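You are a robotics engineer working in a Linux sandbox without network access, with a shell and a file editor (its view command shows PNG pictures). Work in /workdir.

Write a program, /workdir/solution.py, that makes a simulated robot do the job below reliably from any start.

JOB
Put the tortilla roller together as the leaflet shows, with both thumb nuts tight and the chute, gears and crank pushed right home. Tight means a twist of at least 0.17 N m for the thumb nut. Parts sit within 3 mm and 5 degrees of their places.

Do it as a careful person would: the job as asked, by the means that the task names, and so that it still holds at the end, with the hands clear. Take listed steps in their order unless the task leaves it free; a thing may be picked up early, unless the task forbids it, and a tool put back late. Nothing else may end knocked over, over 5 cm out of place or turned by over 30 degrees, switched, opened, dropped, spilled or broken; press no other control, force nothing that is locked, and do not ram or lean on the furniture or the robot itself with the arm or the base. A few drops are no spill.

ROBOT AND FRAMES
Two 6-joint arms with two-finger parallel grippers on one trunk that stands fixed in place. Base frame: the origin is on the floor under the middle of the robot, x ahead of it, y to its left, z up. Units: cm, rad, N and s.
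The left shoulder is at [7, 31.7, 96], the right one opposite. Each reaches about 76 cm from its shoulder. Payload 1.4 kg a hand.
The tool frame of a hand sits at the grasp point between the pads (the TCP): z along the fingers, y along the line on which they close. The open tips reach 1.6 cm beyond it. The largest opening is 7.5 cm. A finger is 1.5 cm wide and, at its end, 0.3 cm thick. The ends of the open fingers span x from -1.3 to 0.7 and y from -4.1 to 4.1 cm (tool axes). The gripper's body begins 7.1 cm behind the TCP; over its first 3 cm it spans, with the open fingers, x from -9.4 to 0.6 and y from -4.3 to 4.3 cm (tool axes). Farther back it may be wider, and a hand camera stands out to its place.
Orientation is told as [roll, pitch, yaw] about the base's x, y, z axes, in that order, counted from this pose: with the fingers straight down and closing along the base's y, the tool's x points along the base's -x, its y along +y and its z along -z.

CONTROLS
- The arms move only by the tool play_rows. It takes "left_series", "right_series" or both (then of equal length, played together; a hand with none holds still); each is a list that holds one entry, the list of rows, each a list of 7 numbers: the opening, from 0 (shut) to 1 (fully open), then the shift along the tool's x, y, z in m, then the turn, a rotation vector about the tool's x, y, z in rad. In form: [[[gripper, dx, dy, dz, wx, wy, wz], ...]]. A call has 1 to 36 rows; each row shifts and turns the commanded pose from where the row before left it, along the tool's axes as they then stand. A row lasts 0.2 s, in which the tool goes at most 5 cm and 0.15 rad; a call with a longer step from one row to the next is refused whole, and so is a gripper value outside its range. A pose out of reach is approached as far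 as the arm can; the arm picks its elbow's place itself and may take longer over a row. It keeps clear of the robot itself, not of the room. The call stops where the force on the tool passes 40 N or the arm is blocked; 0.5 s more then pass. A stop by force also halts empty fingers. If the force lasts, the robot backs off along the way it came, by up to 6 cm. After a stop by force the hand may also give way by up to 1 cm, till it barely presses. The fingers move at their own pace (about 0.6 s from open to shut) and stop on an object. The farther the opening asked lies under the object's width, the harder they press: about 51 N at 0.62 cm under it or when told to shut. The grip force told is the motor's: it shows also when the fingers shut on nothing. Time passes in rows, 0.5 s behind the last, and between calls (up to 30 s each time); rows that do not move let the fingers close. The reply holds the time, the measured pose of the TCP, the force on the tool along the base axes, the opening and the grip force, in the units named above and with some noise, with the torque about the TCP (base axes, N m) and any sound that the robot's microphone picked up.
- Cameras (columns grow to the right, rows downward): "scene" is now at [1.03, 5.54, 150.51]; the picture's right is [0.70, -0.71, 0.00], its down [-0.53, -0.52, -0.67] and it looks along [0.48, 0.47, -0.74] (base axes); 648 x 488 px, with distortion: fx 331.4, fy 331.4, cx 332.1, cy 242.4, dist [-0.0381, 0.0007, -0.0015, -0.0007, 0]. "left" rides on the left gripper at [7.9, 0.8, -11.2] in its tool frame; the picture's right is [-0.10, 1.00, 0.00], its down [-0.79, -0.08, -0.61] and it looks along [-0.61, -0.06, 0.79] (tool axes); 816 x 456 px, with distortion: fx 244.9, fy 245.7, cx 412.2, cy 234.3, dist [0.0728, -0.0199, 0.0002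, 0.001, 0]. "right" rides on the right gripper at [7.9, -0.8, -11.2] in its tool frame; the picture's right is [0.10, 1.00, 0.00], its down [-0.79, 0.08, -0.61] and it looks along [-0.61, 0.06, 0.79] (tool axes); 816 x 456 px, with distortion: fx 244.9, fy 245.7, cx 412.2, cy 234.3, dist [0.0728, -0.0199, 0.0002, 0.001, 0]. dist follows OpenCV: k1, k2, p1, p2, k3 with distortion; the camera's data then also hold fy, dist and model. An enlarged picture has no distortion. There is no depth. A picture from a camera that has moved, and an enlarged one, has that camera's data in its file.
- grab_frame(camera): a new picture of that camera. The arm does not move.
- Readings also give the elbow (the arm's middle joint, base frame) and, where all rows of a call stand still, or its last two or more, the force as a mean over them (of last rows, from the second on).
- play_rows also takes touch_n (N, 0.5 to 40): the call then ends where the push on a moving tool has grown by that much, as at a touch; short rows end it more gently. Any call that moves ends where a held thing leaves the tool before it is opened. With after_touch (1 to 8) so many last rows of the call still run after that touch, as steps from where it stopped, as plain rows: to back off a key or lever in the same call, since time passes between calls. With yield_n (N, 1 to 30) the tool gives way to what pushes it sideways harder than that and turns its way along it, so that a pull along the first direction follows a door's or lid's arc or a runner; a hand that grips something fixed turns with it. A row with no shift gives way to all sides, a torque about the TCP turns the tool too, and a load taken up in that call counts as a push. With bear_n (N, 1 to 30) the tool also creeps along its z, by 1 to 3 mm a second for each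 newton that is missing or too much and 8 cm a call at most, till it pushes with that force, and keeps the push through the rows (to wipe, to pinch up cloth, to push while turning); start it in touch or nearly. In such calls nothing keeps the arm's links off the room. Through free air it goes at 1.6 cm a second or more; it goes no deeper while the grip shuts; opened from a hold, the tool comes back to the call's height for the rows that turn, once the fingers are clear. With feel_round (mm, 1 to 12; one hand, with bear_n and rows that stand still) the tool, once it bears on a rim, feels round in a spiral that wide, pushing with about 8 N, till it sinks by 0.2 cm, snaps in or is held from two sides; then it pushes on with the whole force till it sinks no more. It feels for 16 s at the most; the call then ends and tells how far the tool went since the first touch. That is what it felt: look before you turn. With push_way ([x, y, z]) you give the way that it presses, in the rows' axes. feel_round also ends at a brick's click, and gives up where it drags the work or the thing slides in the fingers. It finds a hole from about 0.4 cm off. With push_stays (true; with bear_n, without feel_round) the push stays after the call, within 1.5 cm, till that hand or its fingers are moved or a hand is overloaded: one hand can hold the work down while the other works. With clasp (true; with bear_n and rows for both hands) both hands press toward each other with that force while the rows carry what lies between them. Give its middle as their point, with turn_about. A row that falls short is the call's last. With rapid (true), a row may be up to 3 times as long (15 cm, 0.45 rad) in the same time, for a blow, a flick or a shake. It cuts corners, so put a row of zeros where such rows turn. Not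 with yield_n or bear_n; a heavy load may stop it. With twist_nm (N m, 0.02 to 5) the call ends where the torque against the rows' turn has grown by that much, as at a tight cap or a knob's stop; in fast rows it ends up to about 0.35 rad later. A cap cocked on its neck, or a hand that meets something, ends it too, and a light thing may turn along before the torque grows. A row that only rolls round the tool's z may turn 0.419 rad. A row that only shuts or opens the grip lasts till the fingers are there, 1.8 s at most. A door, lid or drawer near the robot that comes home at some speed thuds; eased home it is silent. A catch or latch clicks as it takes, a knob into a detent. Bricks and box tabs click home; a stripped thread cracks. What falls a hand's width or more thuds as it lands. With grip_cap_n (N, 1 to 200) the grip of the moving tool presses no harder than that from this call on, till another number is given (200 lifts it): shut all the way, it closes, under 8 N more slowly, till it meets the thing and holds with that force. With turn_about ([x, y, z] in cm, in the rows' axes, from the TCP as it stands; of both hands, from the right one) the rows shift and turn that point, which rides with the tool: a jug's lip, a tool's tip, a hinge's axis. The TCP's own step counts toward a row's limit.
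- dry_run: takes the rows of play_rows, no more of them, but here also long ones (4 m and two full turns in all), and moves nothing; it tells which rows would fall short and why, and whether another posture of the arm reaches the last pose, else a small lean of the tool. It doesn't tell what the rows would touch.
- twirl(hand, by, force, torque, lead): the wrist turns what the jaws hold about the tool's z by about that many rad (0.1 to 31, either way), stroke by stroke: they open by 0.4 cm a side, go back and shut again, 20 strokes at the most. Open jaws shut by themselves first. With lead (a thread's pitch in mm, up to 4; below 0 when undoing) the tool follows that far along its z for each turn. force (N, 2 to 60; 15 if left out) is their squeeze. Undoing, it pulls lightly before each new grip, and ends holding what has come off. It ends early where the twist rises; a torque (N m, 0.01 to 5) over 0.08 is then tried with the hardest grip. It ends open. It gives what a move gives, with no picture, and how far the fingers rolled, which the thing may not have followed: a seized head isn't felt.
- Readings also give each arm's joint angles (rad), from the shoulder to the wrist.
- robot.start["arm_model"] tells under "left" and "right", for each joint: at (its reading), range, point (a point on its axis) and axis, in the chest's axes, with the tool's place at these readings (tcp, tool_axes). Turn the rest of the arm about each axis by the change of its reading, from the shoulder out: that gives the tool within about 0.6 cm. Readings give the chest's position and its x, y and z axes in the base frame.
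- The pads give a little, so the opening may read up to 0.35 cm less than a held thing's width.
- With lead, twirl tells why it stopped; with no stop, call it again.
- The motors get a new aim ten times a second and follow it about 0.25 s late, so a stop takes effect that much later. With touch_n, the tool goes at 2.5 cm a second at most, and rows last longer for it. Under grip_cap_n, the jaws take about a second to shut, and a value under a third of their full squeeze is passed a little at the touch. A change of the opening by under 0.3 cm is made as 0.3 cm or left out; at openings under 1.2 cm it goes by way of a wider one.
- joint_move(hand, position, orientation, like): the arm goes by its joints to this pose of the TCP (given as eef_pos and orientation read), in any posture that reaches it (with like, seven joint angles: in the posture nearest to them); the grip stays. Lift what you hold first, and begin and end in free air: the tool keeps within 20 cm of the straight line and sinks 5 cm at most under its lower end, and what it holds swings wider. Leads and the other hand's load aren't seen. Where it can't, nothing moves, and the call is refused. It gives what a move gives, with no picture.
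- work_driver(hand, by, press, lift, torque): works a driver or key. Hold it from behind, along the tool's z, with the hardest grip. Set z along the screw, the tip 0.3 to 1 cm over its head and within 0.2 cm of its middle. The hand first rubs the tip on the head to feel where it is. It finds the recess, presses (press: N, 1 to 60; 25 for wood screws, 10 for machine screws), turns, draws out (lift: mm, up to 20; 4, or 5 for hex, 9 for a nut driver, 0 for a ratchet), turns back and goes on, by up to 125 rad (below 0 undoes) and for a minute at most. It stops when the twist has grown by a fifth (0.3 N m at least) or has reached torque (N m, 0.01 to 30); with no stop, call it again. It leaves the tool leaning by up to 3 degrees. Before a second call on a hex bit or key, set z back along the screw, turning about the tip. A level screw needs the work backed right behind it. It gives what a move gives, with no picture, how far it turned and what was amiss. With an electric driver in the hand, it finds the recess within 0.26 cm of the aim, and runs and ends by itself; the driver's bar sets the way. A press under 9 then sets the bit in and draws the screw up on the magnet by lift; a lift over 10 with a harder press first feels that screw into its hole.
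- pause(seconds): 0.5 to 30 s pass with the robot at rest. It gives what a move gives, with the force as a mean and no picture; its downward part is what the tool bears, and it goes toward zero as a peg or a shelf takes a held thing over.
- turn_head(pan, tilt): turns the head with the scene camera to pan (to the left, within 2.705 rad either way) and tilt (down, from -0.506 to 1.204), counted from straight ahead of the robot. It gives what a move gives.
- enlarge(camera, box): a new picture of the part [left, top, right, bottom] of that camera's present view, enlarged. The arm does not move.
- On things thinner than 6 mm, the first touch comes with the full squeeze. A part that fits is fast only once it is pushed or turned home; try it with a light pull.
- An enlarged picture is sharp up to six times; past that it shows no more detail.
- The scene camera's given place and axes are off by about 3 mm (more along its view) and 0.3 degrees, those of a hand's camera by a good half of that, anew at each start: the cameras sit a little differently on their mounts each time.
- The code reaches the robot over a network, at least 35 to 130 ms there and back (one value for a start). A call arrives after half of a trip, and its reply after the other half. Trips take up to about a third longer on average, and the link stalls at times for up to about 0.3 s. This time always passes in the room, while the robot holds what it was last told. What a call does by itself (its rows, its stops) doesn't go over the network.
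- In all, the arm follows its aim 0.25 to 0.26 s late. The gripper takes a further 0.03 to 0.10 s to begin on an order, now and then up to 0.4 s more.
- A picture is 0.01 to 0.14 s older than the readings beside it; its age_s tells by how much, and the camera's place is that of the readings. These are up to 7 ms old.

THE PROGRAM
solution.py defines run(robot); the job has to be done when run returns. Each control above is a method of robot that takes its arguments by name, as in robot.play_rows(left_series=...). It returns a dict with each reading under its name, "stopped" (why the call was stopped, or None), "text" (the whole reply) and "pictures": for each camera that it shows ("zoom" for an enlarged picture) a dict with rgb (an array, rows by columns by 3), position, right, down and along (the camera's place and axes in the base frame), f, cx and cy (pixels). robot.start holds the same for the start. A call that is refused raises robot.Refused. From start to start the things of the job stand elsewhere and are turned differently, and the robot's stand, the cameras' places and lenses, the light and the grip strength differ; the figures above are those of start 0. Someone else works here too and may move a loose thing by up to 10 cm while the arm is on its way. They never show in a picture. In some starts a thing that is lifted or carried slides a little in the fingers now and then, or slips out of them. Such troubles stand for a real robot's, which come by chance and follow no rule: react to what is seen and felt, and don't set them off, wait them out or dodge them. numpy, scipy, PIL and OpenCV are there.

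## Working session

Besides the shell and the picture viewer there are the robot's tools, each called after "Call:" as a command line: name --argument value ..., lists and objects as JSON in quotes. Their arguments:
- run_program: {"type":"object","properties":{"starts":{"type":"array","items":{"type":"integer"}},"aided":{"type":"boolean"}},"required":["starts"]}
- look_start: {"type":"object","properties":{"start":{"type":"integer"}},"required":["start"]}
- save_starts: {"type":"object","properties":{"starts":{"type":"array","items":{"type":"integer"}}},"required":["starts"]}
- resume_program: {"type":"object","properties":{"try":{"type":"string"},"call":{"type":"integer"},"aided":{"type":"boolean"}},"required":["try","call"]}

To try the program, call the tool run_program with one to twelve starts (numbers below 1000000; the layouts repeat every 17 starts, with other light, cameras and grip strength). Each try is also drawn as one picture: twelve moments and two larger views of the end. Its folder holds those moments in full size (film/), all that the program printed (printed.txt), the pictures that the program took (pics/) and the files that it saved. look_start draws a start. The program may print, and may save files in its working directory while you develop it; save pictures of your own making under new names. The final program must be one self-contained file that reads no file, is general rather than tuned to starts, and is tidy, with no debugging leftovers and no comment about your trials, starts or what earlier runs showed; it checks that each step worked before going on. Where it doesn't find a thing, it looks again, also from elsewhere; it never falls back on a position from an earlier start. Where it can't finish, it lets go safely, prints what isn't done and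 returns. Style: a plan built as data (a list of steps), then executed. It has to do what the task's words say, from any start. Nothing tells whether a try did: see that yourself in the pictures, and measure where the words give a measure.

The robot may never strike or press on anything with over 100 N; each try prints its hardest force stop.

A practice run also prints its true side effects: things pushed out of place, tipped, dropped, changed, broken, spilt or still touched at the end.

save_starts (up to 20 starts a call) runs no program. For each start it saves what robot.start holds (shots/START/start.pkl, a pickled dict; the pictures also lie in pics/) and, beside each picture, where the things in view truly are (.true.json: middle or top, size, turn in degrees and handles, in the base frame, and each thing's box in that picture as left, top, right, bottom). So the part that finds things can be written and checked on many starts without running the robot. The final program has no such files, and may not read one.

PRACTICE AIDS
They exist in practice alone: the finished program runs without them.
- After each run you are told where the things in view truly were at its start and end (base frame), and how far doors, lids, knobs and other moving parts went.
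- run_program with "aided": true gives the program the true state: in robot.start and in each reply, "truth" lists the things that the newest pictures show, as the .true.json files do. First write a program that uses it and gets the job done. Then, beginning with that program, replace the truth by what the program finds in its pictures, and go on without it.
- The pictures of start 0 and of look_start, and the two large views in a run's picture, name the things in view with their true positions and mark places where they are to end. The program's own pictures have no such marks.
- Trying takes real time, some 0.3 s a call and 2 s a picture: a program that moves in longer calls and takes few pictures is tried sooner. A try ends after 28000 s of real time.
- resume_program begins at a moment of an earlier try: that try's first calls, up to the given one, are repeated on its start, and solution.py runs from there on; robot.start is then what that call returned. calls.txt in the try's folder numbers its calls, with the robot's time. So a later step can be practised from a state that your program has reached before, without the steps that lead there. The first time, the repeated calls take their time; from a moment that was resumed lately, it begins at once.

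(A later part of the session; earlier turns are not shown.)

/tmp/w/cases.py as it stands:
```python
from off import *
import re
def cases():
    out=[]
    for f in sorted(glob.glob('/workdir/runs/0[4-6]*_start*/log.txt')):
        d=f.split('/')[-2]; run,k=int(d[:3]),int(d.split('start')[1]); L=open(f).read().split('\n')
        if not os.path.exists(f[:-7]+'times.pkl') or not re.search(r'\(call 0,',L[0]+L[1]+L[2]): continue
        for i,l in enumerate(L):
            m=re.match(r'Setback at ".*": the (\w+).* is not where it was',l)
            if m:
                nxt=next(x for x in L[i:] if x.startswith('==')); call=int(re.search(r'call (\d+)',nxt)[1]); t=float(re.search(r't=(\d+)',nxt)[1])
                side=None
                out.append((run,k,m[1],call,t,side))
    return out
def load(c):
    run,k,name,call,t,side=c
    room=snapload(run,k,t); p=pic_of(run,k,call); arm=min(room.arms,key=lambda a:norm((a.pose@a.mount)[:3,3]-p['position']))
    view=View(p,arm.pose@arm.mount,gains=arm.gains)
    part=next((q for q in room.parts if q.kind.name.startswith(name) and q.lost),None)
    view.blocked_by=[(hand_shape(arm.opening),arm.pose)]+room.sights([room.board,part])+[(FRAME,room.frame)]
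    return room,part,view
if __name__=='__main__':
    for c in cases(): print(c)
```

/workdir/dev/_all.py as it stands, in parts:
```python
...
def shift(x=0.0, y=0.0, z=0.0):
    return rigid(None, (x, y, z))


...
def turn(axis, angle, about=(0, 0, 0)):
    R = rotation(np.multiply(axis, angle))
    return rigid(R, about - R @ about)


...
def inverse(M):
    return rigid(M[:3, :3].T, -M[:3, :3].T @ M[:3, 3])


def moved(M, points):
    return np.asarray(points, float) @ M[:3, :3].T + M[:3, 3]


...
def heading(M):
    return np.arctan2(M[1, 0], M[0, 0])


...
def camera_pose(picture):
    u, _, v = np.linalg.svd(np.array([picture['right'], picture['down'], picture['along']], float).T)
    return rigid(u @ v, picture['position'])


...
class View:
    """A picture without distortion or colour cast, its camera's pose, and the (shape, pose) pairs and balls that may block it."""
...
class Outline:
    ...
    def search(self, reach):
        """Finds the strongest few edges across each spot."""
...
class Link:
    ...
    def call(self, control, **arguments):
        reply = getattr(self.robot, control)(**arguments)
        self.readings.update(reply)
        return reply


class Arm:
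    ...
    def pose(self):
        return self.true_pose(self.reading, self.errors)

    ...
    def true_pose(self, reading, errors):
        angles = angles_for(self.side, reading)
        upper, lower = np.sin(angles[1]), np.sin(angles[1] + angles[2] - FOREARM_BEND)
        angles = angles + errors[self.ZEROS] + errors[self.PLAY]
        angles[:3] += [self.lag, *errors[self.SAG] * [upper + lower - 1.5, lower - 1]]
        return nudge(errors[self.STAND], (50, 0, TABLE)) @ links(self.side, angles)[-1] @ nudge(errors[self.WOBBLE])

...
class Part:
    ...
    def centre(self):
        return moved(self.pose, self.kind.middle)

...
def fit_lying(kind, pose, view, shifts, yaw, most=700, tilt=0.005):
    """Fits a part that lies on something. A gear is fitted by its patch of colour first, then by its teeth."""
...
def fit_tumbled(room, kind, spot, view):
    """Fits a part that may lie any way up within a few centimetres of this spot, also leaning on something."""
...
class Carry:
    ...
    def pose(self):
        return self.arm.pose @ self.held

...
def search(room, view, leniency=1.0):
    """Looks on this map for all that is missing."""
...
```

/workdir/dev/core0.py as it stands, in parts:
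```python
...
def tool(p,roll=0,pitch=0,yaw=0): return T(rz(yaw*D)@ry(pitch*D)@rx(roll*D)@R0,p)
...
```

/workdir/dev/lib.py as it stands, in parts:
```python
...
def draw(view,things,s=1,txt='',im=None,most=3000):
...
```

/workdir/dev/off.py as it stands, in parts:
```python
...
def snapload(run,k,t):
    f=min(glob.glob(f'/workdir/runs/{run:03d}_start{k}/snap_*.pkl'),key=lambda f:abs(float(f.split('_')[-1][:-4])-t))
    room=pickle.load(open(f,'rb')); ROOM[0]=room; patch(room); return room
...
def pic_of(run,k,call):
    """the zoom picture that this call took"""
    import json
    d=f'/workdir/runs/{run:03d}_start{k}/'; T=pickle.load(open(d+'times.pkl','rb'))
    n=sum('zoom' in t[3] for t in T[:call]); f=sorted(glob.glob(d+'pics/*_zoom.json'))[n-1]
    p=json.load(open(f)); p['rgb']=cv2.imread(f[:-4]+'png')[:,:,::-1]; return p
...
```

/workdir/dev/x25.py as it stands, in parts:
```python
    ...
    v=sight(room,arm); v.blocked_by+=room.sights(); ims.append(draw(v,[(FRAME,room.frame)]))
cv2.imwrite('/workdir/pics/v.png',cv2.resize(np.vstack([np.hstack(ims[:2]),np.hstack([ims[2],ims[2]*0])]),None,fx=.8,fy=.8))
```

Call:
run_program --starts '[96,97,105,106,107,108,109,110,111,112,113,114]'

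```text
start 96: the program ran to its end; ended at 2280 s after 1449 calls; force stops 0; side effects: none; picture: runs/069_start96/film.png
truly, at the start (base frame, cm): tortilla chute middle [60.9, -9.0, 76.9], turned 85.0 degrees; plain roller middle [58.6, 39.5, 76.8], turned -82.0 degrees; forming roller middle [51.5, 38.1, 76.8], turned -82.0 degrees; bearing bar middle [46.8, -7.8, 75.0], turned -100.0 degrees; bearing bar middle [36.7, -2.5, 75.0], turned -33.0 degrees; roller gear middle [44.3, 36.1, 76.8], turned -55.0 degrees; roller gear middle [44.1, 30.1, 76.8], turned 170.0 degrees; roller crank middle [43.5, -23.8, 75.1], turned -62.0 degrees; dough hopper middle [63.1, -27.0, 77.9], turned 62.0 degrees; thumb nut middle [45.2, 22.0, 74.8], turned -28.0 degrees; thumb nut middle [36.6, 18.5, 74.8], turned 60.0 degrees; drying board middle [51.2, 38.3, 74.7], turned -82.0 degrees
truly, at the end (base frame, cm): tortilla chute middle [53.3, 8.0, 78.1], turned -89.0 degrees; plain roller middle [56.6, 8.3, 83.5], turned -90.0 degrees; forming roller middle [52.4, 7.8, 83.5], turned -90.0 degrees; bearing bar middle [54.5, 15.9, 85.2], turned -94.0 degrees; bearing bar middle [54.5, 0.3, 85.2], turned -90.0 degrees; roller gear middle [52.4, 17.8, 83.4], turned -93.0 degrees; roller gear middle [56.6, 17.5, 83.4], turned 90.0 degrees; roller crank middle [55.5, -4.0, 84.4], turned -91.0 degrees; dough hopper middle [63.2, -27.1, 77.9], turned 62.0 degrees; thumb nut middle [54.5, 15.8, 87.0], turned -39.0 degrees; thumb nut middle [54.5, 0.2, 87.0], turned -172.0 degrees; drying board middle [51.5, 38.5, 74.7], turned -81.0 degrees
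Setback at "set the chute on the base": the right arm was stopped: stopped in row 9 (right hand): the held thing left the tool; the commanded pose is now the measured one.
Setback at "set the chute on the base": no chute is to be seen.
Setback at "set the chute on the base": the chute is not where it was.
Setback at "set the chute on the base": the chute is not held well.
Setback at "start a thumb nut on the right stud": the right arm was stopped: stopped in row 7 (right hand): the held thing left the tool; the commanded pose is now the measured one.
Setback at "start a thumb nut on the right stud": the nut is not where it was.
Setback at "push the front gear home": the gear does not go home.
Setback at "push the front gear home": the gear does not go home.
Setback at "push the front gear home": the gear does not go home.
Setback at "push the front gear home": the gear does not go home.
Setback at "see that the front gear is still home": the gear does not go home.
Setback at "see that the front gear is still home": the gear does not go home.
Setback at "see that the front gear is still home": the gear does not go home.
Setback at "see that the front gear is still home": the gear does not go home.
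Setback at "see that the front gear is still home": the gear does not go home.
Setback at "see that the front gear is still home": the gear does not go home.
Setback at "see that the front gear is still home": the gear does not go home.
== end (call 1446, t=2277, real 2682)
undone 3

start 97: the program ran to its end; ended at 3001 s after 2384 calls; force stops 0; side effects: tr hopper is still touched; picture: runs/069_start97/film.png
truly, at the start (base frame, cm): tortilla chute middle [64.8, -1.2, 76.9], turned 89.0 degrees; plain roller middle [58.9, 48.5, 76.8], turned -90.0 degrees; forming roller middle [51.7, 47.9, 76.8], turned -90.0 degrees; bearing bar middle [55.4, 29.5, 75.0], turned 95.0 degrees; bearing bar middle [47.3, -1.8, 75.0], turned -66.0 degrees; roller gear middle [44.3, 51.6, 76.8], turned -90.0 degrees; roller gear middle [38.9, 27.9, 76.1], turned -15.0 degrees; roller crank middle [41.5, -14.5, 75.1], turned -100.0 degrees; dough hopper middle [60.3, -18.0, 77.9], turned 174.0 degrees; thumb nut middle [40.7, 20.3, 74.8], turned 138.0 degrees; thumb nut middle [38.2, 11.9, 74.8], turned -59.0 degrees; drying board middle [51.5, 48.1, 74.7], turned -90.0 degrees
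truly, at the end (base frame, cm): tortilla chute middle [58.4, 17.8, 78.1], turned -90.0 degrees; plain roller middle [61.6, 18.2, 83.5], turned -90.0 degrees; forming roller middle [57.4, 17.9, 83.4], turned -90.0 degrees; bearing bar middle [59.6, 10.1, 86.3], turned -121.0 degrees; bearing bar middle [59.5, 25.8, 85.2], turned -90.0 degrees; roller gear middle [57.4, 27.5, 83.4], turned 90.0 degrees; roller gear middle [61.6, 27.5, 83.4], turned 90.0 degrees; roller crank middle [58.6, 5.9, 86.5], turned -90.0 degrees; dough hopper middle [59.6, 18.1, 89.3], turned 90.0 degrees; thumb nut middle [59.5, 25.8, 87.0], turned -59.0 degrees; thumb nut middle [59.5, 10.2, 87.1], turned -40.0 degrees; tortilla roller leaflet middle [87.5, 14.5, 87.3], turned -94.0 degrees; drying board middle [47.1, 47.7, 74.7], turned -93.0 degrees
Setback at "lay the plain roller in the rear slots": the left arm was stopped: stopped in row 4 (left hand): the held thing left the tool; the commanded pose is now the measured one.
Setback at "lay the forming roller in the front slots": the forming roller is not where it was.
Setback at "put a bearing bar on the right wall": the left arm was stopped: stopped in row 6 (left hand): the held thing left the tool; the commanded pose is now the measured one.
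Setback at "put a bearing bar on the right wall": the bar is not where it was.
Setback at "put a bearing bar on the right wall": the bar is not where it was.
Setback at "tighten the right thumb nut": the nut is not tight.
Setback at "tighten the right thumb nut": the nut is not tight.
Setback at "tighten the right thumb nut": the nut is not tight.
Setback at "tighten the right thumb nut": the nut is not tight.
Setback at "tighten the right thumb nut": the nut is not tight.
Setback at "set the hopper on the rods": the hopper does not go in.
Setback at "set the hopper on the rods": the hopper does not go in.
Setback at "set the hopper on the rods": the hopper does not go in.
Traceback (most recent call last):
RuntimeError: time cap
== set the hopper on the rods AFTER SETBACK (call 2093, t=2718, real 3584)
undone 1

start 105: the program ran to its end; ended at 1228 s after 752 calls; force stops 0; side effects: none; picture: runs/069_start105/film.png
truly, at the start (base frame, cm): tortilla chute middle [56.3, -21.6, 76.9], turned -89.0 degrees; plain roller middle [52.9, 30.1, 76.8], turned -83.0 degrees; forming roller middle [45.8, 28.7, 76.8], turned -83.0 degrees; bearing bar middle [40.6, 8.6, 75.0], turned -54.0 degrees; bearing bar middle [40.0, -21.2, 75.0], turned -73.0 degrees; roller gear middle [30.3, 35.6, 74.8], turned 23.0 degrees; roller gear middle [39.4, 22.6, 76.8], turned 160.0 degrees; roller crank middle [41.5, -35.9, 75.1], turned -75.0 degrees; dough hopper middle [73.1, -33.2, 77.9], turned 78.0 degrees; thumb nut middle [37.2, 1.0, 74.8], turned -127.0 degrees; thumb nut middle [39.3, -3.6, 74.8], turned 91.0 degrees; drying board middle [45.6, 28.8, 74.7], turned -83.0 degrees
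truly, at the end (base frame, cm): tortilla chute middle [53.4, -1.8, 78.1], turned -90.0 degrees; plain roller middle [56.6, -1.7, 83.5], turned -90.0 degrees; forming roller middle [52.4, -2.1, 83.5], turned -90.0 degrees; bearing bar middle [54.5, 5.8, 85.2], turned -91.0 degrees; bearing bar middle [54.5, -9.9, 85.2], turned -87.0 degrees; roller gear middle [52.4, 7.6, 83.4], turned 90.0 degrees; roller gear middle [56.5, 7.5, 83.4], turned -90.0 degrees; roller crank middle [55.5, -14.2, 84.3], turned -91.0 degrees; dough hopper middle [54.5, -1.8, 87.1], turned 90.0 degrees; thumb nut middle [54.5, 5.8, 87.0], turned 179.0 degrees; thumb nut middle [54.5, -9.8, 87.0], turned 57.0 degrees; drying board middle [45.6, 28.8, 74.7], turned -83.0 degrees
Setback at "put a bearing bar on the left wall": the bar is not where it was.
== end (call 750, t=1228, real 1534)
undone 0

start 106: the program ran to its end; ended at 986 s after 627 calls; force stops 0; side effects: none; picture: runs/069_start106/film.png
truly, at the start (base frame, cm): tortilla chute middle [57.0, -10.9, 76.9], turned -78.0 degrees; plain roller middle [60.1, 36.4, 76.8], turned -77.0 degrees; forming roller middle [53.2, 34.3, 76.8], turned -77.0 degrees; bearing bar middle [35.6, 17.8, 75.0], turned -171.0 degrees; bearing bar middle [37.9, -11.1, 75.0], turned 47.0 degrees; roller gear middle [44.2, 52.5, 76.1], turned -1.0 degrees; roller gear middle [45.5, 34.9, 76.8], turned 70.0 degrees; roller crank middle [40.3, -20.3, 75.1], turned -81.0 degrees; dough hopper middle [62.4, -29.6, 77.9], turned 179.0 degrees; thumb nut middle [37.2, 6.4, 74.8], turned -78.0 degrees; thumb nut middle [38.1, 2.0, 74.8], turned -18.0 degrees; drying board middle [52.9, 34.5, 74.7], turned -77.0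 degrees
truly, at the end (base frame, cm): tortilla chute middle [53.5, 7.8, 78.1], turned -90.0 degrees; plain roller middle [56.6, 8.3, 83.5], turned -90.0 degrees; forming roller middle [52.4, 7.8, 83.5], turned -90.0 degrees; bearing bar middle [54.5, 15.8, 85.2], turned -90.0 degrees; bearing bar middle [54.5, 0.3, 85.2], turned 89.0 degrees; roller gear middle [52.4, 17.6, 83.4], turned -90.0 degrees; roller gear middle [56.6, 17.5, 83.4], turned -90.0 degrees; roller crank middle [55.5, -3.9, 84.4], turned -90.0 degrees; dough hopper middle [54.6, 8.0, 87.1], turned -90.0 degrees; thumb nut middle [54.5, 15.8, 87.0], turned -43.0 degrees; thumb nut middle [54.5, 0.2, 87.0], turned -133.0 degrees; drying board middle [53.1, 34.5, 74.7], turned -77.0 degrees
== end (call 625, t=985, real 1270)
undone 0

start 107: the program ran to its end; ended at 1180 s after 788 calls; force stops 0; side effects: none; picture: runs/069_start107/film.png
truly, at the start (base frame, cm): tortilla chute middle [55.2, -9.3, 76.9], turned -94.0 degrees; plain roller middle [66.0, 24.9, 76.0], turned -129.0 degrees; forming roller middle [51.2, 35.3, 76.8], turned -90.0 degrees; bearing bar middle [35.1, 3.1, 75.0], turned -5.0 degrees; bearing bar middle [41.8, 15.0, 75.1], turned -89.0 degrees; roller gear middle [43.8, 39.0, 76.8], turned -90.0 degrees; roller gear middle [43.4, 34.8, 76.8], turned 19.0 degrees; roller crank middle [37.7, -11.2, 75.1], turned -60.0 degrees; dough hopper middle [56.7, -30.6, 77.9], turned 86.0 degrees; thumb nut middle [36.9, 28.2, 74.8], turned 66.0 degrees; thumb nut middle [49.5, 20.2, 74.8], turned 58.0 degrees; drying board middle [51.0, 35.5, 74.7], turned -90.0 degrees
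truly, at the end (base frame, cm): tortilla chute middle [53.4, 7.8, 78.1], turned -90.0 degrees; plain roller middle [56.6, 8.2, 83.5], turned -90.0 degrees; forming roller middle [52.4, 7.8, 83.5], turned -90.0 degrees; bearing bar middle [54.5, 15.8, 85.2], turned 90.0 degrees; bearing bar middle [54.5, 0.2, 85.2], turned -90.0 degrees; roller gear middle [52.4, 17.5, 83.4], turned 90.0 degrees; roller gear middle [56.6, 17.5, 83.4], turned -90.0 degrees; roller crank middle [55.5, -4.1, 84.3], turned -91.0 degrees; dough hopper middle [54.6, 8.0, 87.1], turned 90.0 degrees; thumb nut middle [54.5, 0.2, 87.0], turned -65.0 degrees; thumb nut middle [54.5, 15.8, 87.0], turned 43.0 degrees; drying board middle [51.0, 35.5, 74.7], turned -90.0 degrees
Setback at "lay the plain roller in the rear slots": the plain roller is not in its place.
Setback at "put the crank on the forming roller": the hand met something on its way to the crank.
== end (call 786, t=1180, real 1497)
undone 0

start 108: the program ran to its end; ended at 1127 s after 715 calls; force stops 0; side effects: none; picture: runs/069_start108/film.png
truly, at the start (base frame, cm): tortilla chute middle [57.4, -18.9, 76.9], turned 64.0 degrees; plain roller middle [66.6, 30.7, 76.8], turned -87.0 degrees; forming roller middle [59.4, 29.8, 76.8], turned -87.0 degrees; bearing bar middle [36.7, -9.7, 75.0], turned -93.0 degrees; bearing bar middle [38.0, 20.9, 75.0], turned 53.0 degrees; roller gear middle [51.8, 33.1, 76.8], turned -87.0 degrees; roller gear middle [52.2, 26.2, 76.8], turned -87.0 degrees; roller crank middle [38.8, -19.1, 75.1], turned -97.0 degrees; dough hopper middle [41.9, -37.2, 77.9], turned -180.0 degrees; thumb nut middle [37.0, 2.7, 74.8], turned 35.0 degrees; thumb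 nut middle [36.0, -5.2, 74.8], turned -46.0 degrees; drying board middle [59.2, 30.0, 74.7], turned -87.0 degrees
truly, at the end (base frame, cm): tortilla chute middle [53.4, 2.8, 78.1], turned -90.0 degrees; plain roller middle [56.6, 3.2, 83.5], turned -90.0 degrees; forming roller middle [52.4, 2.9, 83.5], turned -90.0 degrees; bearing bar middle [54.5, -4.8, 85.2], turned -91.0 degrees; bearing bar middle [54.5, 10.8, 85.2], turned 90.0 degrees; roller gear middle [52.4, 12.5, 83.4], turned 90.0 degrees; roller gear middle [56.6, 12.5, 83.4], turned -90.0 degrees; roller crank middle [55.5, -9.1, 84.4], turned -91.0 degrees; dough hopper middle [54.6, 3.0, 87.1], turned -90.0 degrees; thumb nut middle [54.5, 10.8, 87.0], turned -21.0 degrees; thumb nut middle [54.5, -4.8, 87.0], turned -160.0 degrees
Setback at "lay the plain roller in the rear slots": the plain roller is not in its place.
== end (call 713, t=1126, real 1475)
undone 0

start 109: the program ran to its end; ended at 1203 s after 766 calls; force stops 0; side effects: none; picture: runs/069_start109/film.png
truly, at the start (base frame, cm): tortilla chute middle [55.4, -14.8, 76.9], turned -94.0 degrees; plain roller middle [75.9, 40.2, 76.0], turned 111.0 degrees; forming roller middle [56.0, 29.6, 76.8], turned -77.0 degrees; bearing bar middle [36.9, 15.2, 75.0], turned 140.0 degrees; bearing bar middle [42.8, -12.0, 75.0], turned -34.0 degrees; roller gear middle [36.4, 28.0, 76.0], turned 69.0 degrees; roller gear middle [49.6, 24.7, 76.8], turned -77.0 degrees; roller crank middle [42.7, -30.2, 75.1], turned -77.0 degrees; dough hopper middle [58.2, -32.9, 77.9], turned 78.0 degrees; thumb nut middle [41.6, 4.8, 74.8], turned -101.0 degrees; thumb nut middle [38.6, -0.6, 74.8], turned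 -127.0 degrees; drying board middle [55.8, 29.7, 74.7], turned -77.0 degrees
truly, at the end (base frame, cm): tortilla chute middle [53.5, 2.8, 78.1], turned -90.0 degrees; plain roller middle [56.6, 3.4, 83.5], turned -90.0 degrees; forming roller middle [52.4, 2.9, 83.5], turned -90.0 degrees; bearing bar middle [54.5, 10.8, 85.2], turned 90.0 degrees; bearing bar middle [54.5, -4.8, 85.2], turned -90.0 degrees; roller gear middle [56.6, 12.5, 83.4], turned 92.0 degrees; roller gear middle [52.4, 12.5, 83.4], turned -89.0 degrees; roller crank middle [55.5, -9.0, 84.3], turned -91.0 degrees; dough hopper middle [54.5, 3.1, 87.1], turned 90.0 degrees; thumb nut middle [54.5, -4.8, 87.0], turned -141.0 degrees; thumb nut middle [54.5, 10.8, 87.0], turned -115.0 degrees; drying board middle [55.8, 29.7, 74.7], turned -77.0 degrees
Setback at "lay the plain roller in the rear slots": the left arm was stopped: stopped in row 5 (left hand): the held thing left the tool; the commanded pose is now the measured one.
Setback at "put a gear on the plain roller": the left arm was stopped: stopped in row 7 (left hand): the held thing left the tool; the commanded pose is now the measured one.
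Setback at "put the crank on the forming roller": the crank is not where it was.
== end (call 764, t=1202, real 1525)
undone 0

start 110: the program ran to its end; ended at 1146 s after 712 calls; force stops 0; side effects: none; picture: runs/069_start110/film.png
truly, at the start (base frame, cm): tortilla chute middle [59.6, -10.2, 76.9], turned 124.0 degrees; plain roller middle [71.1, 27.2, 76.0], turned 83.0 degrees; forming roller middle [51.5, 32.5, 76.8], turned -79.0 degrees; bearing bar middle [33.3, 6.2, 75.0], turned 153.0 degrees; bearing bar middle [43.1, -0.7, 75.0], turned 45.0 degrees; roller gear middle [43.6, 34.7, 76.8], turned -79.0 degrees; roller gear middle [45.8, 22.3, 76.8], turned 105.0 degrees; roller crank middle [42.3, -9.4, 75.1], turned -84.0 degrees; dough hopper middle [58.2, -30.5, 77.9], turned -136.0 degrees; thumb nut middle [34.9, 13.5, 74.8], turned 149.0 degrees; thumb nut middle [40.9, 6.8, 74.8], turned -167.0 degrees; drying board middle [51.3, 32.6, 74.7], turned -79.0 degrees
truly, at the end (base frame, cm): tortilla chute middle [53.3, 8.0, 78.1], turned -89.0 degrees; plain roller middle [56.6, 8.2, 83.5], turned -90.0 degrees; forming roller middle [52.4, 7.8, 83.5], turned -90.0 degrees; bearing bar middle [54.5, 15.8, 85.2], turned -90.0 degrees; bearing bar middle [54.5, 0.2, 85.2], turned 90.0 degrees; roller gear middle [52.4, 17.6, 83.4], turned 90.0 degrees; roller gear middle [56.6, 17.6, 83.4], turned 90.0 degrees; roller crank middle [55.5, -3.9, 84.4], turned -90.0 degrees; dough hopper middle [54.6, 7.9, 87.1], turned -90.0 degrees; thumb nut middle [54.5, 15.8, 87.0], turned 91.0 degrees; thumb nut middle [54.5, 0.2, 87.0], turned -81.0 degrees; drying board middle [51.3, 32.6, 74.7], turned -79.0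 degrees
== end (call 710, t=1146, real 1455)
undone 0

start 111: the program ran to its end; ended at 1124 s after 707 calls; force stops 0; side effects: none; picture: runs/069_start111/film.png
truly, at the start (base frame, cm): tortilla chute middle [62.7, -9.8, 76.9], turned -173.0 degrees; plain roller middle [56.3, 40.9, 76.8], turned -89.0 degrees; forming roller middle [49.6, 34.6, 76.8], turned -88.0 degrees; bearing bar middle [37.8, 2.6, 75.0], turned 57.0 degrees; bearing bar middle [36.1, -23.7, 75.0], turned -48.0 degrees; roller gear middle [34.9, 45.1, 76.0], turned 76.0 degrees; roller gear middle [42.3, 31.1, 76.8], turned -88.0 degrees; roller crank middle [37.2, -14.0, 75.1], turned -74.0 degrees; dough hopper middle [61.6, -28.9, 77.9], turned 106.0 degrees; thumb nut middle [39.0, 19.8, 74.8], turned 134.0 degrees; thumb nut middle [40.7, 12.3, 74.8], turned 152.0 degrees; drying board middle [49.4, 34.8, 74.7], turned -88.0 degrees
truly, at the end (base frame, cm): tortilla chute middle [53.4, 8.1, 78.1], turned -90.0 degrees; plain roller middle [56.6, 8.4, 83.5], turned -90.0 degrees; forming roller middle [52.4, 7.9, 83.5], turned -90.0 degrees; bearing bar middle [54.5, 15.8, 85.2], turned 90.0 degrees; bearing bar middle [54.5, 0.2, 85.2], turned -90.0 degrees; roller gear middle [52.4, 17.5, 83.4], turned -90.0 degrees; roller gear middle [56.6, 17.5, 83.4], turned 90.0 degrees; roller crank middle [55.5, -4.1, 84.3], turned -91.0 degrees; dough hopper middle [54.6, 8.1, 87.1], turned 90.0 degrees; thumb nut middle [54.5, 15.8, 87.0], turned 38.0 degrees; thumb nut middle [54.5, 0.2, 87.0], turned -164.0 degrees; drying board middle [49.4, 34.8, 74.7], turned -88.0 degrees
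== end (call 705, t=1123, real 1444)
undone 0

start 112: the program ran to its end; ended at 1154 s after 779 calls; force stops 1, the hardest at 40 N; side effects: none; picture: runs/069_start112/film.png
truly, at the start (base frame, cm): tortilla chute middle [57.5, -11.4, 76.9], turned -79.0 degrees; plain roller middle [69.9, 33.0, 76.0], turned -102.0 degrees; forming roller middle [44.8, 36.7, 76.8], turned -80.0 degrees; bearing bar middle [32.3, -1.8, 75.0], turned 171.0 degrees; bearing bar middle [38.1, -3.6, 75.0], turned 170.0 degrees; roller gear middle [37.1, 36.8, 76.8], turned -90.0 degrees; roller gear middle [38.0, 32.2, 76.8], turned -80.0 degrees; roller crank middle [40.8, -20.4, 75.1], turned -61.0 degrees; dough hopper middle [57.9, -28.5, 77.9], turned 87.0 degrees; thumb nut middle [36.5, 14.5, 74.8], turned 12.0 degrees; thumb nut middle [37.5, 4.4, 74.8], turned 103.0 degrees; drying board middle [44.5, 36.8, 74.7], turned -80.0 degrees
truly, at the end (base frame, cm): tortilla chute middle [53.4, 7.8, 78.1], turned -90.0 degrees; plain roller middle [56.6, 8.2, 83.5], turned -90.0 degrees; forming roller middle [52.4, 7.8, 83.5], turned -90.0 degrees; bearing bar middle [54.5, 15.7, 85.2], turned -90.0 degrees; bearing bar middle [54.5, 0.3, 85.2], turned -91.0 degrees; roller gear middle [52.4, 17.5, 83.4], turned -90.0 degrees; roller gear middle [56.7, 17.4, 83.4], turned 90.0 degrees; roller crank middle [55.5, -3.9, 84.4], turned -90.0 degrees; dough hopper middle [54.5, 8.1, 87.1], turned 90.0 degrees; thumb nut middle [54.5, 15.8, 87.0], turned 38.0 degrees; thumb nut middle [54.5, 0.2, 87.0], turned -6.0 degrees; drying board middle [44.5, 36.8, 74.7], turned -80.0 degrees
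Setback at "put a bearing bar on the left wall": the bar is not where it was.
== end (call 777, t=1154, real 1491)
undone 0

start 113: the program ran to its end; ended at 1170 s after 788 calls; force stops 1, the hardest at 40 N; side effects: none; picture: runs/069_start113/film.png
truly, at the start (base frame, cm): tortilla chute middle [60.9, -9.0, 76.9], turned 85.0 degrees; plain roller middle [58.6, 39.5, 76.8], turned -82.0 degrees; forming roller middle [51.5, 38.1, 76.8], turned -82.0 degrees; bearing bar middle [46.8, -7.8, 75.0], turned -100.0 degrees; bearing bar middle [36.7, -2.5, 75.0], turned -33.0 degrees; roller gear middle [44.3, 36.1, 76.8], turned -55.0 degrees; roller gear middle [44.1, 30.1, 76.8], turned 170.0 degrees; roller crank middle [43.5, -23.8, 75.1], turned -62.0 degrees; dough hopper middle [63.1, -27.0, 77.9], turned 62.0 degrees; thumb nut middle [45.2, 22.0, 74.8], turned -28.0 degrees; thumb nut middle [36.6, 18.5, 74.8], turned 60.0 degrees; drying board middle [51.2, 38.3, 74.7], turned -82.0 degrees
truly, at the end (base frame, cm): tortilla chute middle [53.3, 8.0, 78.1], turned -89.0 degrees; plain roller middle [56.6, 8.2, 83.5], turned -90.0 degrees; forming roller middle [52.4, 7.8, 83.5], turned -90.0 degrees; bearing bar middle [54.5, 15.8, 85.2], turned -90.0 degrees; bearing bar middle [54.5, 0.2, 85.2], turned 90.0 degrees; roller gear middle [52.4, 17.6, 83.4], turned 90.0 degrees; roller gear middle [56.6, 17.5, 83.4], turned 90.0 degrees; roller crank middle [55.5, -4.0, 84.4], turned -91.0 degrees; dough hopper middle [54.6, 8.0, 87.1], turned 90.0 degrees; thumb nut middle [54.5, 15.8, 87.0], turned -17.0 degrees; thumb nut middle [54.5, 0.2, 87.0], turned -12.0 degrees; drying board middle [51.1, 38.2, 74.7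], turned -83.0 degrees
Setback at "put the crank on the forming roller": the crank is not held well.
Setback at "set the hopper on the rods": the hopper is not in its place.
== end (call 786, t=1169, real 1517)
undone 0

start 114: the program ran to its end; ended at 1402 s after 859 calls; force stops 0; side effects: none; picture: runs/069_start114/film.png
truly, at the start (base frame, cm): tortilla chute middle [64.8, -1.2, 76.9], turned 89.0 degrees; plain roller middle [58.9, 48.5, 76.8], turned -90.0 degrees; forming roller middle [51.7, 47.9, 76.8], turned -90.0 degrees; bearing bar middle [55.4, 29.5, 75.0], turned 95.0 degrees; bearing bar middle [47.3, -1.8, 75.0], turned -66.0 degrees; roller gear middle [44.3, 51.6, 76.8], turned -90.0 degrees; roller gear middle [38.9, 27.9, 76.1], turned -15.0 degrees; roller crank middle [41.5, -14.5, 75.1], turned -100.0 degrees; dough hopper middle [60.3, -18.0, 77.9], turned 174.0 degrees; thumb nut middle [40.7, 20.3, 74.8], turned 138.0 degrees; thumb nut middle [38.2, 11.9, 74.8], turned -59.0 degrees; drying board middle [51.5, 48.1, 74.7], turned -90.0 degrees
truly, at the end (base frame, cm): tortilla chute middle [58.4, 17.9, 78.1], turned -90.0 degrees; plain roller middle [61.6, 18.4, 83.5], turned -90.0 degrees; forming roller middle [57.4, 17.7, 83.5], turned -90.0 degrees; bearing bar middle [59.5, 10.1, 85.2], turned 91.0 degrees; bearing bar middle [59.5, 25.8, 85.2], turned -90.0 degrees; roller gear middle [57.4, 27.6, 83.4], turned 90.0 degrees; roller gear middle [61.6, 27.5, 83.4], turned 90.0 degrees; roller crank middle [60.5, 6.0, 84.4], turned -90.0 degrees; dough hopper middle [59.5, 17.9, 87.1], turned -90.0 degrees; thumb nut middle [59.5, 25.8, 87.0], turned 106.0 degrees; thumb nut middle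 [59.5, 10.2, 87.0], turned 25.0 degrees; drying board middle [51.5, 48.1, 74.7], turned -90.0 degrees
Setback at "clear the way for the chute": the left arm was stopped: stopped in row 4 (left hand): the held thing left the tool; the commanded pose is now the measured one.
Setback at "lay the plain roller in the rear slots": the left arm was stopped: stopped in row 6 (left hand): the held thing left the tool; the commanded pose is now the measured one.
== end (call 857, t=1402, real 1767)
undone 0
```

```bash
cd /workdir; awk '/== put a bearing bar on the right wall/{f=1} /== start a thumb nut on the left/{f=0} f' runs/069_start97/log.txt | grep -v "^   call" | awk '/fit#/{if($2!="bar")next; split($3,a,"="); if(a[2]>b){b=a[2];l=$0}; next} {if(l)print l; l="";b=0; print}' | cut -c1-125
```

```text
== put a bearing bar on the right wall (call 287, t=447, real 680)
 hold bar left cost=13.1 w=2.2 p=[-11.6  -6.4   2.7] z=[ 0.24  0.63 -0.74] y=[-0.97  0.09 -0.23]
   fit#210 bar m=0.67 w=0.63 n=464 d=[-0.05  0.05  0.04] [ 0.2 -0.3 -0. ] 0.1s
 hold bar left cost=13.1 w=2.2 p=[-11.6  -6.5   2.7] z=[ 0.24  0.63 -0.74] y=[-0.97  0.09 -0.24]
   fit#211 bar m=0.67 w=0.64 n=456 d=[-0.   -0.02 -0.05] [-0.1 -0.  -0. ] 0.1s
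  grip 1.7
  let go [-13.39  -6.28   0.09] [  0.3  -0.2 -10.1]
 hold bar left cost=12.2 w=1.8 p=[-13.5  -8.6   2.3] z=[ 0.22  0.6  -0.77] y=[-0.94  0.35  0.  ]
   fit#214 bar m=0.86 w=0.81 n=335 d=[ 0.06 -0.08 -0.05] [-0.2 -0.3  0.2] 0.1s
 hold bar left cost=12.4 w=1.8 p=[-13.4  -8.6   2.2] z=[ 0.23  0.61 -0.76] y=[-0.94  0.35 -0.  ]
   fit#215 bar m=0.83 w=0.77 n=375 d=[-0.03  0.13 -0.03] [-0.   0.   0.1] 0.1s
  grip 1.7
   fit#216 bar m=0.76 w=0.71 n=348 d=[-0.19  0.08 -0.08] [-0.   0.8 -0.5] 0.1s
 entry final=False cost=0.7 p=[ 14.  -15.1   2.4] z=[-0.01  0.65 -0.76] y=[-1.   -0.01  0.01]
   fit#217 bar m=0.75 w=0.70 n=351 d=[ 0.01 -0.01 -0.02] [0.  0.3 0.1] 0.1s
  let go [ 14.04 -13.03   0.11] [  0.2  -0.3 179.7]
 hold bar left cost=2.2 w=1.8 p=[ 14.  -13.7   2.6] z=[ 0.    0.5  -0.87] y=[-1.  0.  0.]
   fit#220 bar m=0.88 w=0.85 n=306 d=[ 0.   -0.06 -0.04] [ 0.  -0.2 -0.3] 0.2s
 hold bar left cost=2.3 w=1.8 p=[ 14.1 -13.7   2.6] z=[ 0.    0.5  -0.86] y=[-1.    0.01  0.  ]
   fit#221 bar m=0.80 w=0.65 n=338 d=[-0.05 -0.06  0.02] [-0.  -0.1 -0. ] 0.1s
  grip 1.7
   fit#222 bar m=0.82 w=0.77 n=306 d=[-0.05 -0.    0.04] [-0.1 -0.   0.2] 0.1s
 entry final=True cost=0.0 p=[ 7.8 -0.6 12.8] z=[ 0.    0.5  -0.87] y=[-1.  0.  0.]
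Setback at "put a bearing bar on the right wall": the left arm was stopped: stopped in row 6 (left hand): the held thing left
== put a bearing bar on the right wall AFTER SETBACK (call 339, t=536, real 802)
  let go [14.54 -7.4  11.22] [   1.7    2.8 -179.9]
 hold bar left cost=2.2 w=1.8 p=[ 17.6 -11.8   2.6] z=[ 0.08  0.49 -0.87] y=[-0.99  0.17  0.  ]
   fit#225 bar m=0.61 w=0.59 n=296 d=[ 0.63 -0.03 -1.07] [-0.2 -0.6 -0.3] 0.1s
 hold bar left cost=2.7 w=1.8 p=[ 17.6 -11.2   1.6] z=[ 0.09  0.5  -0.86] y=[-0.98  0.17  0.  ]
   fit#235 bar m=0.50 w=0.42 n=335 d=[-1.02  0.01  0.02] [-0.1  0.1 -0. ] 0.1s
Setback at "put a bearing bar on the right wall": the bar is not where it was.
== put a bearing bar on the right wall AFTER SETBACK (call 357, t=569, real 862)
 hold bar left cost=2.2 w=1.8 p=[ 17.6 -11.8   2.6] z=[ 0.08  0.49 -0.87] y=[-0.99  0.17  0.  ]
   fit#251 bar m=0.61 w=0.59 n=295 d=[ 0.64 -0.03 -1.07] [-0.2 -0.6 -0.3] 0.1s
 hold bar left cost=2.7 w=1.8 p=[ 17.6 -11.2   1.6] z=[ 0.09  0.5  -0.86] y=[-0.98  0.17  0.  ]
   fit#259 bar m=0.50 w=0.41 n=336 d=[-0.06 -0.05 -0.02] [-0.   0.5 -0.1] 0.1s
Setback at "put a bearing bar on the right wall": the bar is not where it was.
== put a bearing bar on the right wall AFTER SETBACK (call 373, t=609, real 920)
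 hold bar left cost=2.2 w=1.8 p=[ 17.6 -11.8   2.6] z=[ 0.08  0.49 -0.87] y=[-0.99  0.17  0.  ]
   fit#277 bar m=0.61 w=0.59 n=296 d=[ 0.64 -0.03 -1.07] [-0.2 -0.6 -0.3] 0.2s
 hold bar left cost=2.6 w=1.8 p=[ 17.6 -11.2   1.6] z=[ 0.09  0.5  -0.86] y=[-0.98  0.17  0.  ]
   fit#285 bar m=0.51 w=0.40 n=336 d=[-0.11 -0.12 -0.02] [-0.1  0.3 -0.1] 0.1s
  grip 1.7
   fit#301 bar m=0.55 w=0.52 n=312 d=[-0.01 -0.01 -0.23] [ 0.3  0.9 -0. ] 0.1s
 entry final=True cost=0.0 p=[ 7.8 -0.7 13. ] z=[ 0.    0.51 -0.86] y=[-1. -0. -0.]
   fit#306 bar m=0.52 w=0.49 n=190 d=[-0.01 -0.01 -0.04] [ 0.3  0.6 -0.2] 0.1s
  at [ 7.91  0.06 14.  ] [-0.1 -0.1 -0. ] True
   fit#309 bar m=0.53 w=0.50 n=189 d=[-0.01 -0.02 -0.01] [-0.2  0.3 -0.5] 0.1s
  at [ 7.81 -0.09 13.46] [-0.3  0.1 -0.1] True
   fit#312 bar m=0.53 w=0.50 n=183 d=[0.01 0.01 0.01] [-0.  -0.2  0.1] 0.1s
  at [ 7.78  0.03 13.71] [ 0.3 -0.   0.2] True
   fit#316 bar m=0.55 w=0.53 n=320 d=[-0.   -0.02 -0.01] [-0.3  0.2 -0.4] 0.1s
  at [ 7.77 -0.05 12.75] [-0.6 -0.  -0.2] True
   fit#320 bar m=0.55 w=0.54 n=320 d=[-0.02 -0.   -0.01] [ 0.2  0.5 -0.1] 0.1s
  at [ 7.88  0.3  12.28] [ 0.1  0.  -0.2] True
   fit#323 bar m=0.55 w=0.53 n=189 d=[0.02 0.02 0.03] [ 0.2 -0.4  0.4] 0.0s
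  at [ 7.93 -0.08 12.97] [-0.1 -0.   0.1] True
   fit#326 bar m=0.53 w=0.50 n=195 d=[0.01 0.01 0.01] [-0.2 -0.2  0.2] 0.0s
  at [ 7.77 -0.05 11.93] [ 0.2 -0.1  0.1] True
  led [ 7.74 -0.06 10.08] [-0.1  0.2 -0. ] f=[ 3.3 -1.   4.7]
   fit#329 bar m=0.47 w=0.43 n=154 d=[0.01 0.01 0.02] [ 0.2 -0.3  0.1] 0.0s
  at [ 7.76 -0.02 10.16] [-0.1  0.1 -0.1] True
  let go [ 7.76 -0.02 10.16] [-0.1  0.1 -0.1]
   fit#331 bar m=0.50 w=0.45 n=184 d=[ 0.03  0.08 -0.26] [0.2 2.2 0.1] 0.0s
 gauge right wall -0.30
```

```bash
cd /workdir; awk '/== put a gear on the forming/{f=1} /AFTER SETBACK/{if(f)n++} f&&n<1' runs/069_start96/log.txt | grep -v "fit#" | awk '/^   call/{if(!p)next} /== push/{p=1} 1' | sed 's/ tq=[^]]*\]//' | cut -c1-135 | head -64; grep "gauge front sq" runs/069_start96/log.txt | awk '{printf "%s ",$4}'
```

```text
== put a gear on the forming roller (call 681, t=1180, real 1531)
 square 5.1
 hold gear left cost=4.5 w=4.0 p=[-28.9 -11.4   3.7] z=[ 0.22  0.55 -0.8 ] y=[-0.52  0.76  0.38]
 hold gear left cost=4.6 w=4.0 p=[-28.9 -11.4   3.7] z=[ 0.23  0.55 -0.8 ] y=[-0.52  0.77  0.38]
  grip 3.98
 entry final=True cost=0.0 p=[-10.7  -2.7  10.6] z=[ 0.48  0.47 -0.74] y=[0.02 0.84 0.55]
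  at [-13.01  -2.3    9.44] [  -1.2  132.6 -121.7] True
  at [-12.87  -2.1    9.55] [  -0.  -132.8  121.4] True
  at [-11.94  -2.08   9.44] [  -0.2  132.9 -121.3] True
  at [-10.99  -2.11   9.43] [   1.2 -132.8  121.3] True
  led [-9.58 -2.07  9.44] [   0.8 -132.4  121.6] f=[-0.7  2.1 -1.2]
  at [-9.71 -2.06  9.41] [   1.1 -132.4  121.7] True
  let go [-9.71 -2.06  9.41] [   1.1 -132.4  121.7]
 gauge front square 0.33
== push the front gear home (call 719, t=1232, real 1579)
   call720 left {} p=[19.64, 39.44, 102.3] f=[0.4, -0.3, 0.4] o=1.38 g=0.2  
   call721 left {} p=[51.04, 21.37, 84.37] f=[0.7, 0.4, 0.9] o=1.38 g=0.1  
   call722 left {} p=[51.03, 21.37, 84.37] f=[-0.4, 0.0, 0.4] o=1.38 g=0.1  
   call724 left {} p=[51.41, 19.93, 84.59] f=[-0.1, 0.5, 3.1] o=1.38 g=0.2  
   call725 left {} p=[51.76, 19.0, 84.37] f=[1.0, 4.1, -0.7] o=1.38 g=0.0  
   call726 left {} p=[51.69, 18.83, 84.2] f=[-1.0, 8.0, 2.2] o=1.38 g=0.1  
   call727 left {} p=[51.61, 18.76, 84.39] f=[0.1, 9.9, -1.5] o=1.38 g=0.1  
   call728 left {} p=[51.58, 18.65, 84.43] f=[-0.4, 11.6, -1.8] o=1.38 g=0.1  
   call729 left {} p=[51.53, 18.55, 84.41] f=[2.0, 13.5, -0.4] o=1.38 g=0.1  
   call730 left {} p=[51.52, 18.49, 84.41] f=[-1.5, 17.2, -0.9] o=1.38 g=0.1  
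   call731 left {'bear_n': 1} p=[51.37, 18.84, 84.54] f=[0.4, 10.8, -0.4] o=1.38 g=0.1  
   call732 left {} p=[50.81, 19.43, 84.89] f=[-1.2, 4.7, 0.4] o=1.38 g=0.0  
   call733 left {} p=[20.13, 40.71, 101.73] f=[0.9, -0.5, -0.6] o=1.38 g=0.1  
 gauge front square 0.45
   call735 left {} p=[20.09, 40.66, 101.78] f=[0.5, 0.3, -0.6] o=1.38 g=0.1  
   call736 left {} p=[51.03, 21.44, 84.33] f=[1.0, -0.1, -0.1] o=1.38 g=0.0  
   call737 left {} p=[51.0, 21.39, 84.3] f=[-0.4, -1.0, 1.1] o=1.38 g=0.1  
   call739 left {} p=[51.49, 20.1, 84.57] f=[-2.4, 0.3, 0.9] o=1.38 g=0.0  
   call740 left {} p=[51.88, 18.98, 84.32] f=[0.1, 3.7, -0.4] o=1.38 g=0.1  
   call741 left {} p=[51.76, 18.83, 84.16] f=[-0.5, 7.6, -1.9] o=1.38 g=0.0  
   call742 left {} p=[51.64, 18.71, 84.25] f=[-0.3, 12.1, -1.8] o=1.38 g=0.2  
   call743 left {} p=[51.57, 18.58, 84.24] f=[3.8, 13.6, -1.4] o=1.38 g=0.1  
   call744 left {} p=[51.56, 18.51, 84.31] f=[0.6, 14.6, -3.6] o=1.38 g=0.2  
   call745 left {} p=[51.57, 18.45, 84.26] f=[1.1, 16.8, -0.4] o=1.38 g=0.0  
   call746 left {} p=[51.54, 18.39, 84.32] f=[3.8, 19.0, -5.9] o=1.36 g=0.1  
   call747 left {'bear_n': 1} p=[51.44, 18.83, 84.67] f=[1.1, 10.9, -1.8] o=1.39 g=0.1  
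   call748 left {} p=[50.92, 19.38, 84.89] f=[-0.6, 6.6, 0.0] o=1.38 g=0.4  
   call749 left {} p=[20.21, 41.16, 101.51] f=[0.6, -0.9, -1.8] o=1.38 g=0.0  
 gauge front square 0.43
   call751 left {} p=[20.21, 41.17, 101.51] f=[0.7, -0.3, -0.6] o=1.38 g=0.1  
   call752 left {} p=[51.17, 21.41, 84.42] f=[2.0, 0.8, 0.3] o=1.38 g=0.0  
   call753 left {} p=[51.16, 21.4, 84.4] f=[-0.9, -0.3, 0.8] o=1.38 g=0.0  
   call755 left {} p=[51.48, 20.07, 84.52] f=[-1.6, 0.8, 1.6] o=1.38 g=0.1  
   call756 left {} p=[52.03, 18.98, 84.25] f=[-0.6, 3.9, -2.6] o=1.38 g=0.1  
   call757 left {} p=[51.7, 18.88, 84.24] f=[1.9, 6.6, -0.5] o=1.38 g=0.0  
   call758 left {} p=[51.7, 18.65, 84.33] f=[3.7, 12.4, -3.3] o=1.38 g=0.1  
   call759 left {} p=[51.72, 18.57, 84.23] f=[-0.2, 15.2, 1.4] o=1.38 g=0.1  
   call760 left {} p=[51.62, 18.48, 84.26] f=[2.8, 15.9, 0.7] o=1.38 g=0.1  
   call761 left {} p=[51.61, 18.42, 84.3] f=[2.5, 17.1, -2.2] o=1.38 g=0.0  
   call762 left {} p=[51.56, 18.37, 84.32] f=[3.0, 15.9, -2.6] o=1.38 g=0.0  
   call763 left {} p=[51.57, 18.39, 84.32] f=[1.5, 15.6, -0.8] o=1.36 g=0.0  
   call764 left {'bear_n': 1} p=[51.49, 18.77, 84.62] f=[-3.0, 12.5, 0.1] o=1.38 g=0.5  
   call765 left {} p=[50.99, 19.33, 84.79] f=[0.2, 6.3, -1.0] o=1.39 g=0.8  
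   call766 left {} p=[20.65, 41.8, 101.38] f=[0.4, 0.0, -1.2] o=1.38 g=0.1  
 gauge front square 0.42
Setback at "push the front gear home": the gear does not go home.
0.33 0.45 0.43 0.42 0.43 0.41 0.42 0.29 0.28 0.40 0.30 0.27 0.30 0.29 0.28 0.28 0.35 0.36 0.42 0.41 0.41 0.32 0.41 0.41 0.41 0.36 0.40 0.35 0.38 0.30 0.36 0.40 0.42 0.40 0.38 0.40 0.39 0.32 0.36 0.38 0.38 0.37 0.36 0.35 
```

```bash
cd /workdir; for c in 069_start96:left 068_start103:left 068_start97:left 069_start105:right 068_start98:right 068_start100:left; do echo $c; awk "/== put a bearing bar on the ${c##*:}/{f=1} /gauge ${c##*:} wall/{f=0} f" runs/${c%%:*}/log.txt | grep -E "^  at|led|let go|entry" | tail -4 | cut -c1-100; done; sed -n 1,83p src/k_steps.py | grep -n -A14 -E "def (bar_entries|seat_firmly)"
```

```text
069_start96:left
  at [-7.84 -0.05 11.81] [  0.2  -0.2 179.7] True
  led [-7.67  0.01 10.25] [  -0.1   -0.4 -180. ] f=[-1.4  1.4  2.2]
  at [-7.75  0.02 10.3 ] [  -0.1   -0.4 -180. ] True
  let go [-7.75  0.02 10.3 ] [  -0.1   -0.4 -180. ]
068_start103:left
  at [-7.81 -0.1  10.54] [-0.3  0.2  0.1] True
  led [-7.97 -0.13 10.37] [-0.1  0.3 -3.3] f=[-4.7  1.4  6.3]
  at [-7.82 -0.06 10.33] [ 0.  -0.2 -3.6] True
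  let go [-7.82 -0.06 10.33] [ 0.  -0.2 -3.6]
068_start97:left
  at [-7.88 -0.04 10.61] [-0.4  0.2 -2.4] True
  led [-8.03 -0.05 10.6 ] [-0.3  0.3 -1.7] f=[-6.8  0.7 -1. ]
  at [-7.84 -0.04 10.61] [-0.3 -0.1 -1.5] True
  let go [-7.84 -0.04 10.61] [-0.3 -0.1 -1.5]
069_start105:right
  at [ 7.88  0.01 11.76] [ 0.  -0.2  0. ] True
  led [ 7.8   0.02 10.21] [-0.1  0.   0. ] f=[2.9 1.3 2.1]
  at [ 7.75  0.05 10.25] [-0.1  0.1  0.2] True
  let go [ 7.75  0.05 10.25] [-0.1  0.1  0.2]
068_start98:right
  at [ 7.77 -0.09 11.91] [ 0.2 -0.2 -0. ] True
  led [ 7.84  0.03 10.32] [-0.2 -0.1  0. ] f=[-2.2 -0.8  3.2]
  at [ 7.79 -0.01 10.36] [-0.3 -0.1  0. ] True
  let go [ 7.79 -0.01 10.36] [-0.3 -0.1  0. ]
068_start100:left
  at [-7.79 -0.46 10.62] [  0.1   1.1 176.9] True
  led [-7.87 -0.46 10.56] [  -0.4   -0.7 -179.4] f=[ 2.  -1.5  1.7]
  at [-7.88 -0.42 10.58] [  -0.2   -0.8 -179.5] True
  let go [-7.88 -0.42 10.58] [  -0.2   -0.8 -179.5]
13:def bar_entries(goal):
14-    return [Entry([shift(z=z) @ goal for z in (3.5, 2.5, 1.6, 0)])]
15-
16-
17-def nut_entries(goal):
18-    return [Entry([shift(z=z) @ goal for z in (2.5, 1.5, 0.65)])]
19-
20-
21-def gear_entries(goal):
22-    return [Entry([goal @ shift(-out) for out in (3.4, 2.3, 1.4, short)], cost) for short, cost in ((0, 0), (0.45, 1.5), (0.85, 2.5), (1.1, 4))]
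23-
24-
25-def crank_entries(goal):
26-    """The crank may go on its square any way round but with its arm toward the plain roller's end, which stands out."""
27-    backward = np.cross(Z, goal[:3, 0])
--
56:def seat_firmly(carry, poses, way):
57-    """Offers the part to its opening and feeds it on along the way, with a wiggle where it catches."""
58-    if not carry.offer(poses[1], poses[2]):
59-        return False
60-    for wiggle in (0, 0.06, -0.06):
61-        end = shift(*way * 0.1) @ turn(way, wiggle, poses[-1][:3, 3]) @ poses[-1]
62-        carry.lead(end, 9)
63-        carry.measure()
64-        if carry.short_of(poses[-1], way) < 0.3:
65-            return True
66-    return carry.short_of(poses[-1], way) < 0.55
67-
68-
69-def seat_nut(carry, poses, way):
70-    """Sets the nut on the tip of its stud and gives it a first turn, pressing lightly."""
```

```bash
cd /tmp/w; cat > t5.py <<'E'
from cases import *
room=snapload(69,97,569); L=open('/workdir/runs/069_start97/log.txt').read()
i=L.index('fit#225 '); call=int(re.search(r'call(\d+)',L[i:])[1])-1
p=pic_of(69,97,call); arm=room.arms[0]; cam=camera_pose(p); tool=arm.true_pose(cam@inverse(arm.mount),arm.errors)
view=View(p,tool@arm.mount,gains=arm.gains); part=next(q for q in room.parts if q.lost)
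spot=moved(room.frame,(17.6,-11.0,1.0)); print(spot,part.centre)
f=fit_tumbled(room,BAR,spot,view); print(f.match,f.weakest,f.count,moved(f.pose,BAR.middle).round(2),f.pose[:3,2].round(2))
g=fit_lying(BAR,shift(*part.centre[:2],TABLE)@turn(Z,heading(part.pose))@BAR.rests[2],view,(0.8,0.8,0.3),0.1); print(g.match,g.weakest,moved(g.pose,BAR.middle).round(2))
cv2.imwrite('/workdir/pics/v.png',np.hstack([draw(view,[(BAR.shape,x.pose)],txt=f'{x.match:.2f}',most=500) for x in (f,g)]))
E
PYTHONPATH=/workdir/dev:$PYTHONPATH python t5.py | grep -v "fit#"
```

```text
[49.038  0.54  75.   ] [49.5    0.443 73.954]
0.0 0.0 0 [51.22  2.94 75.  ] [0. 0. 1.]
0.0 0.0 [49.5   0.44 75.  ]
```

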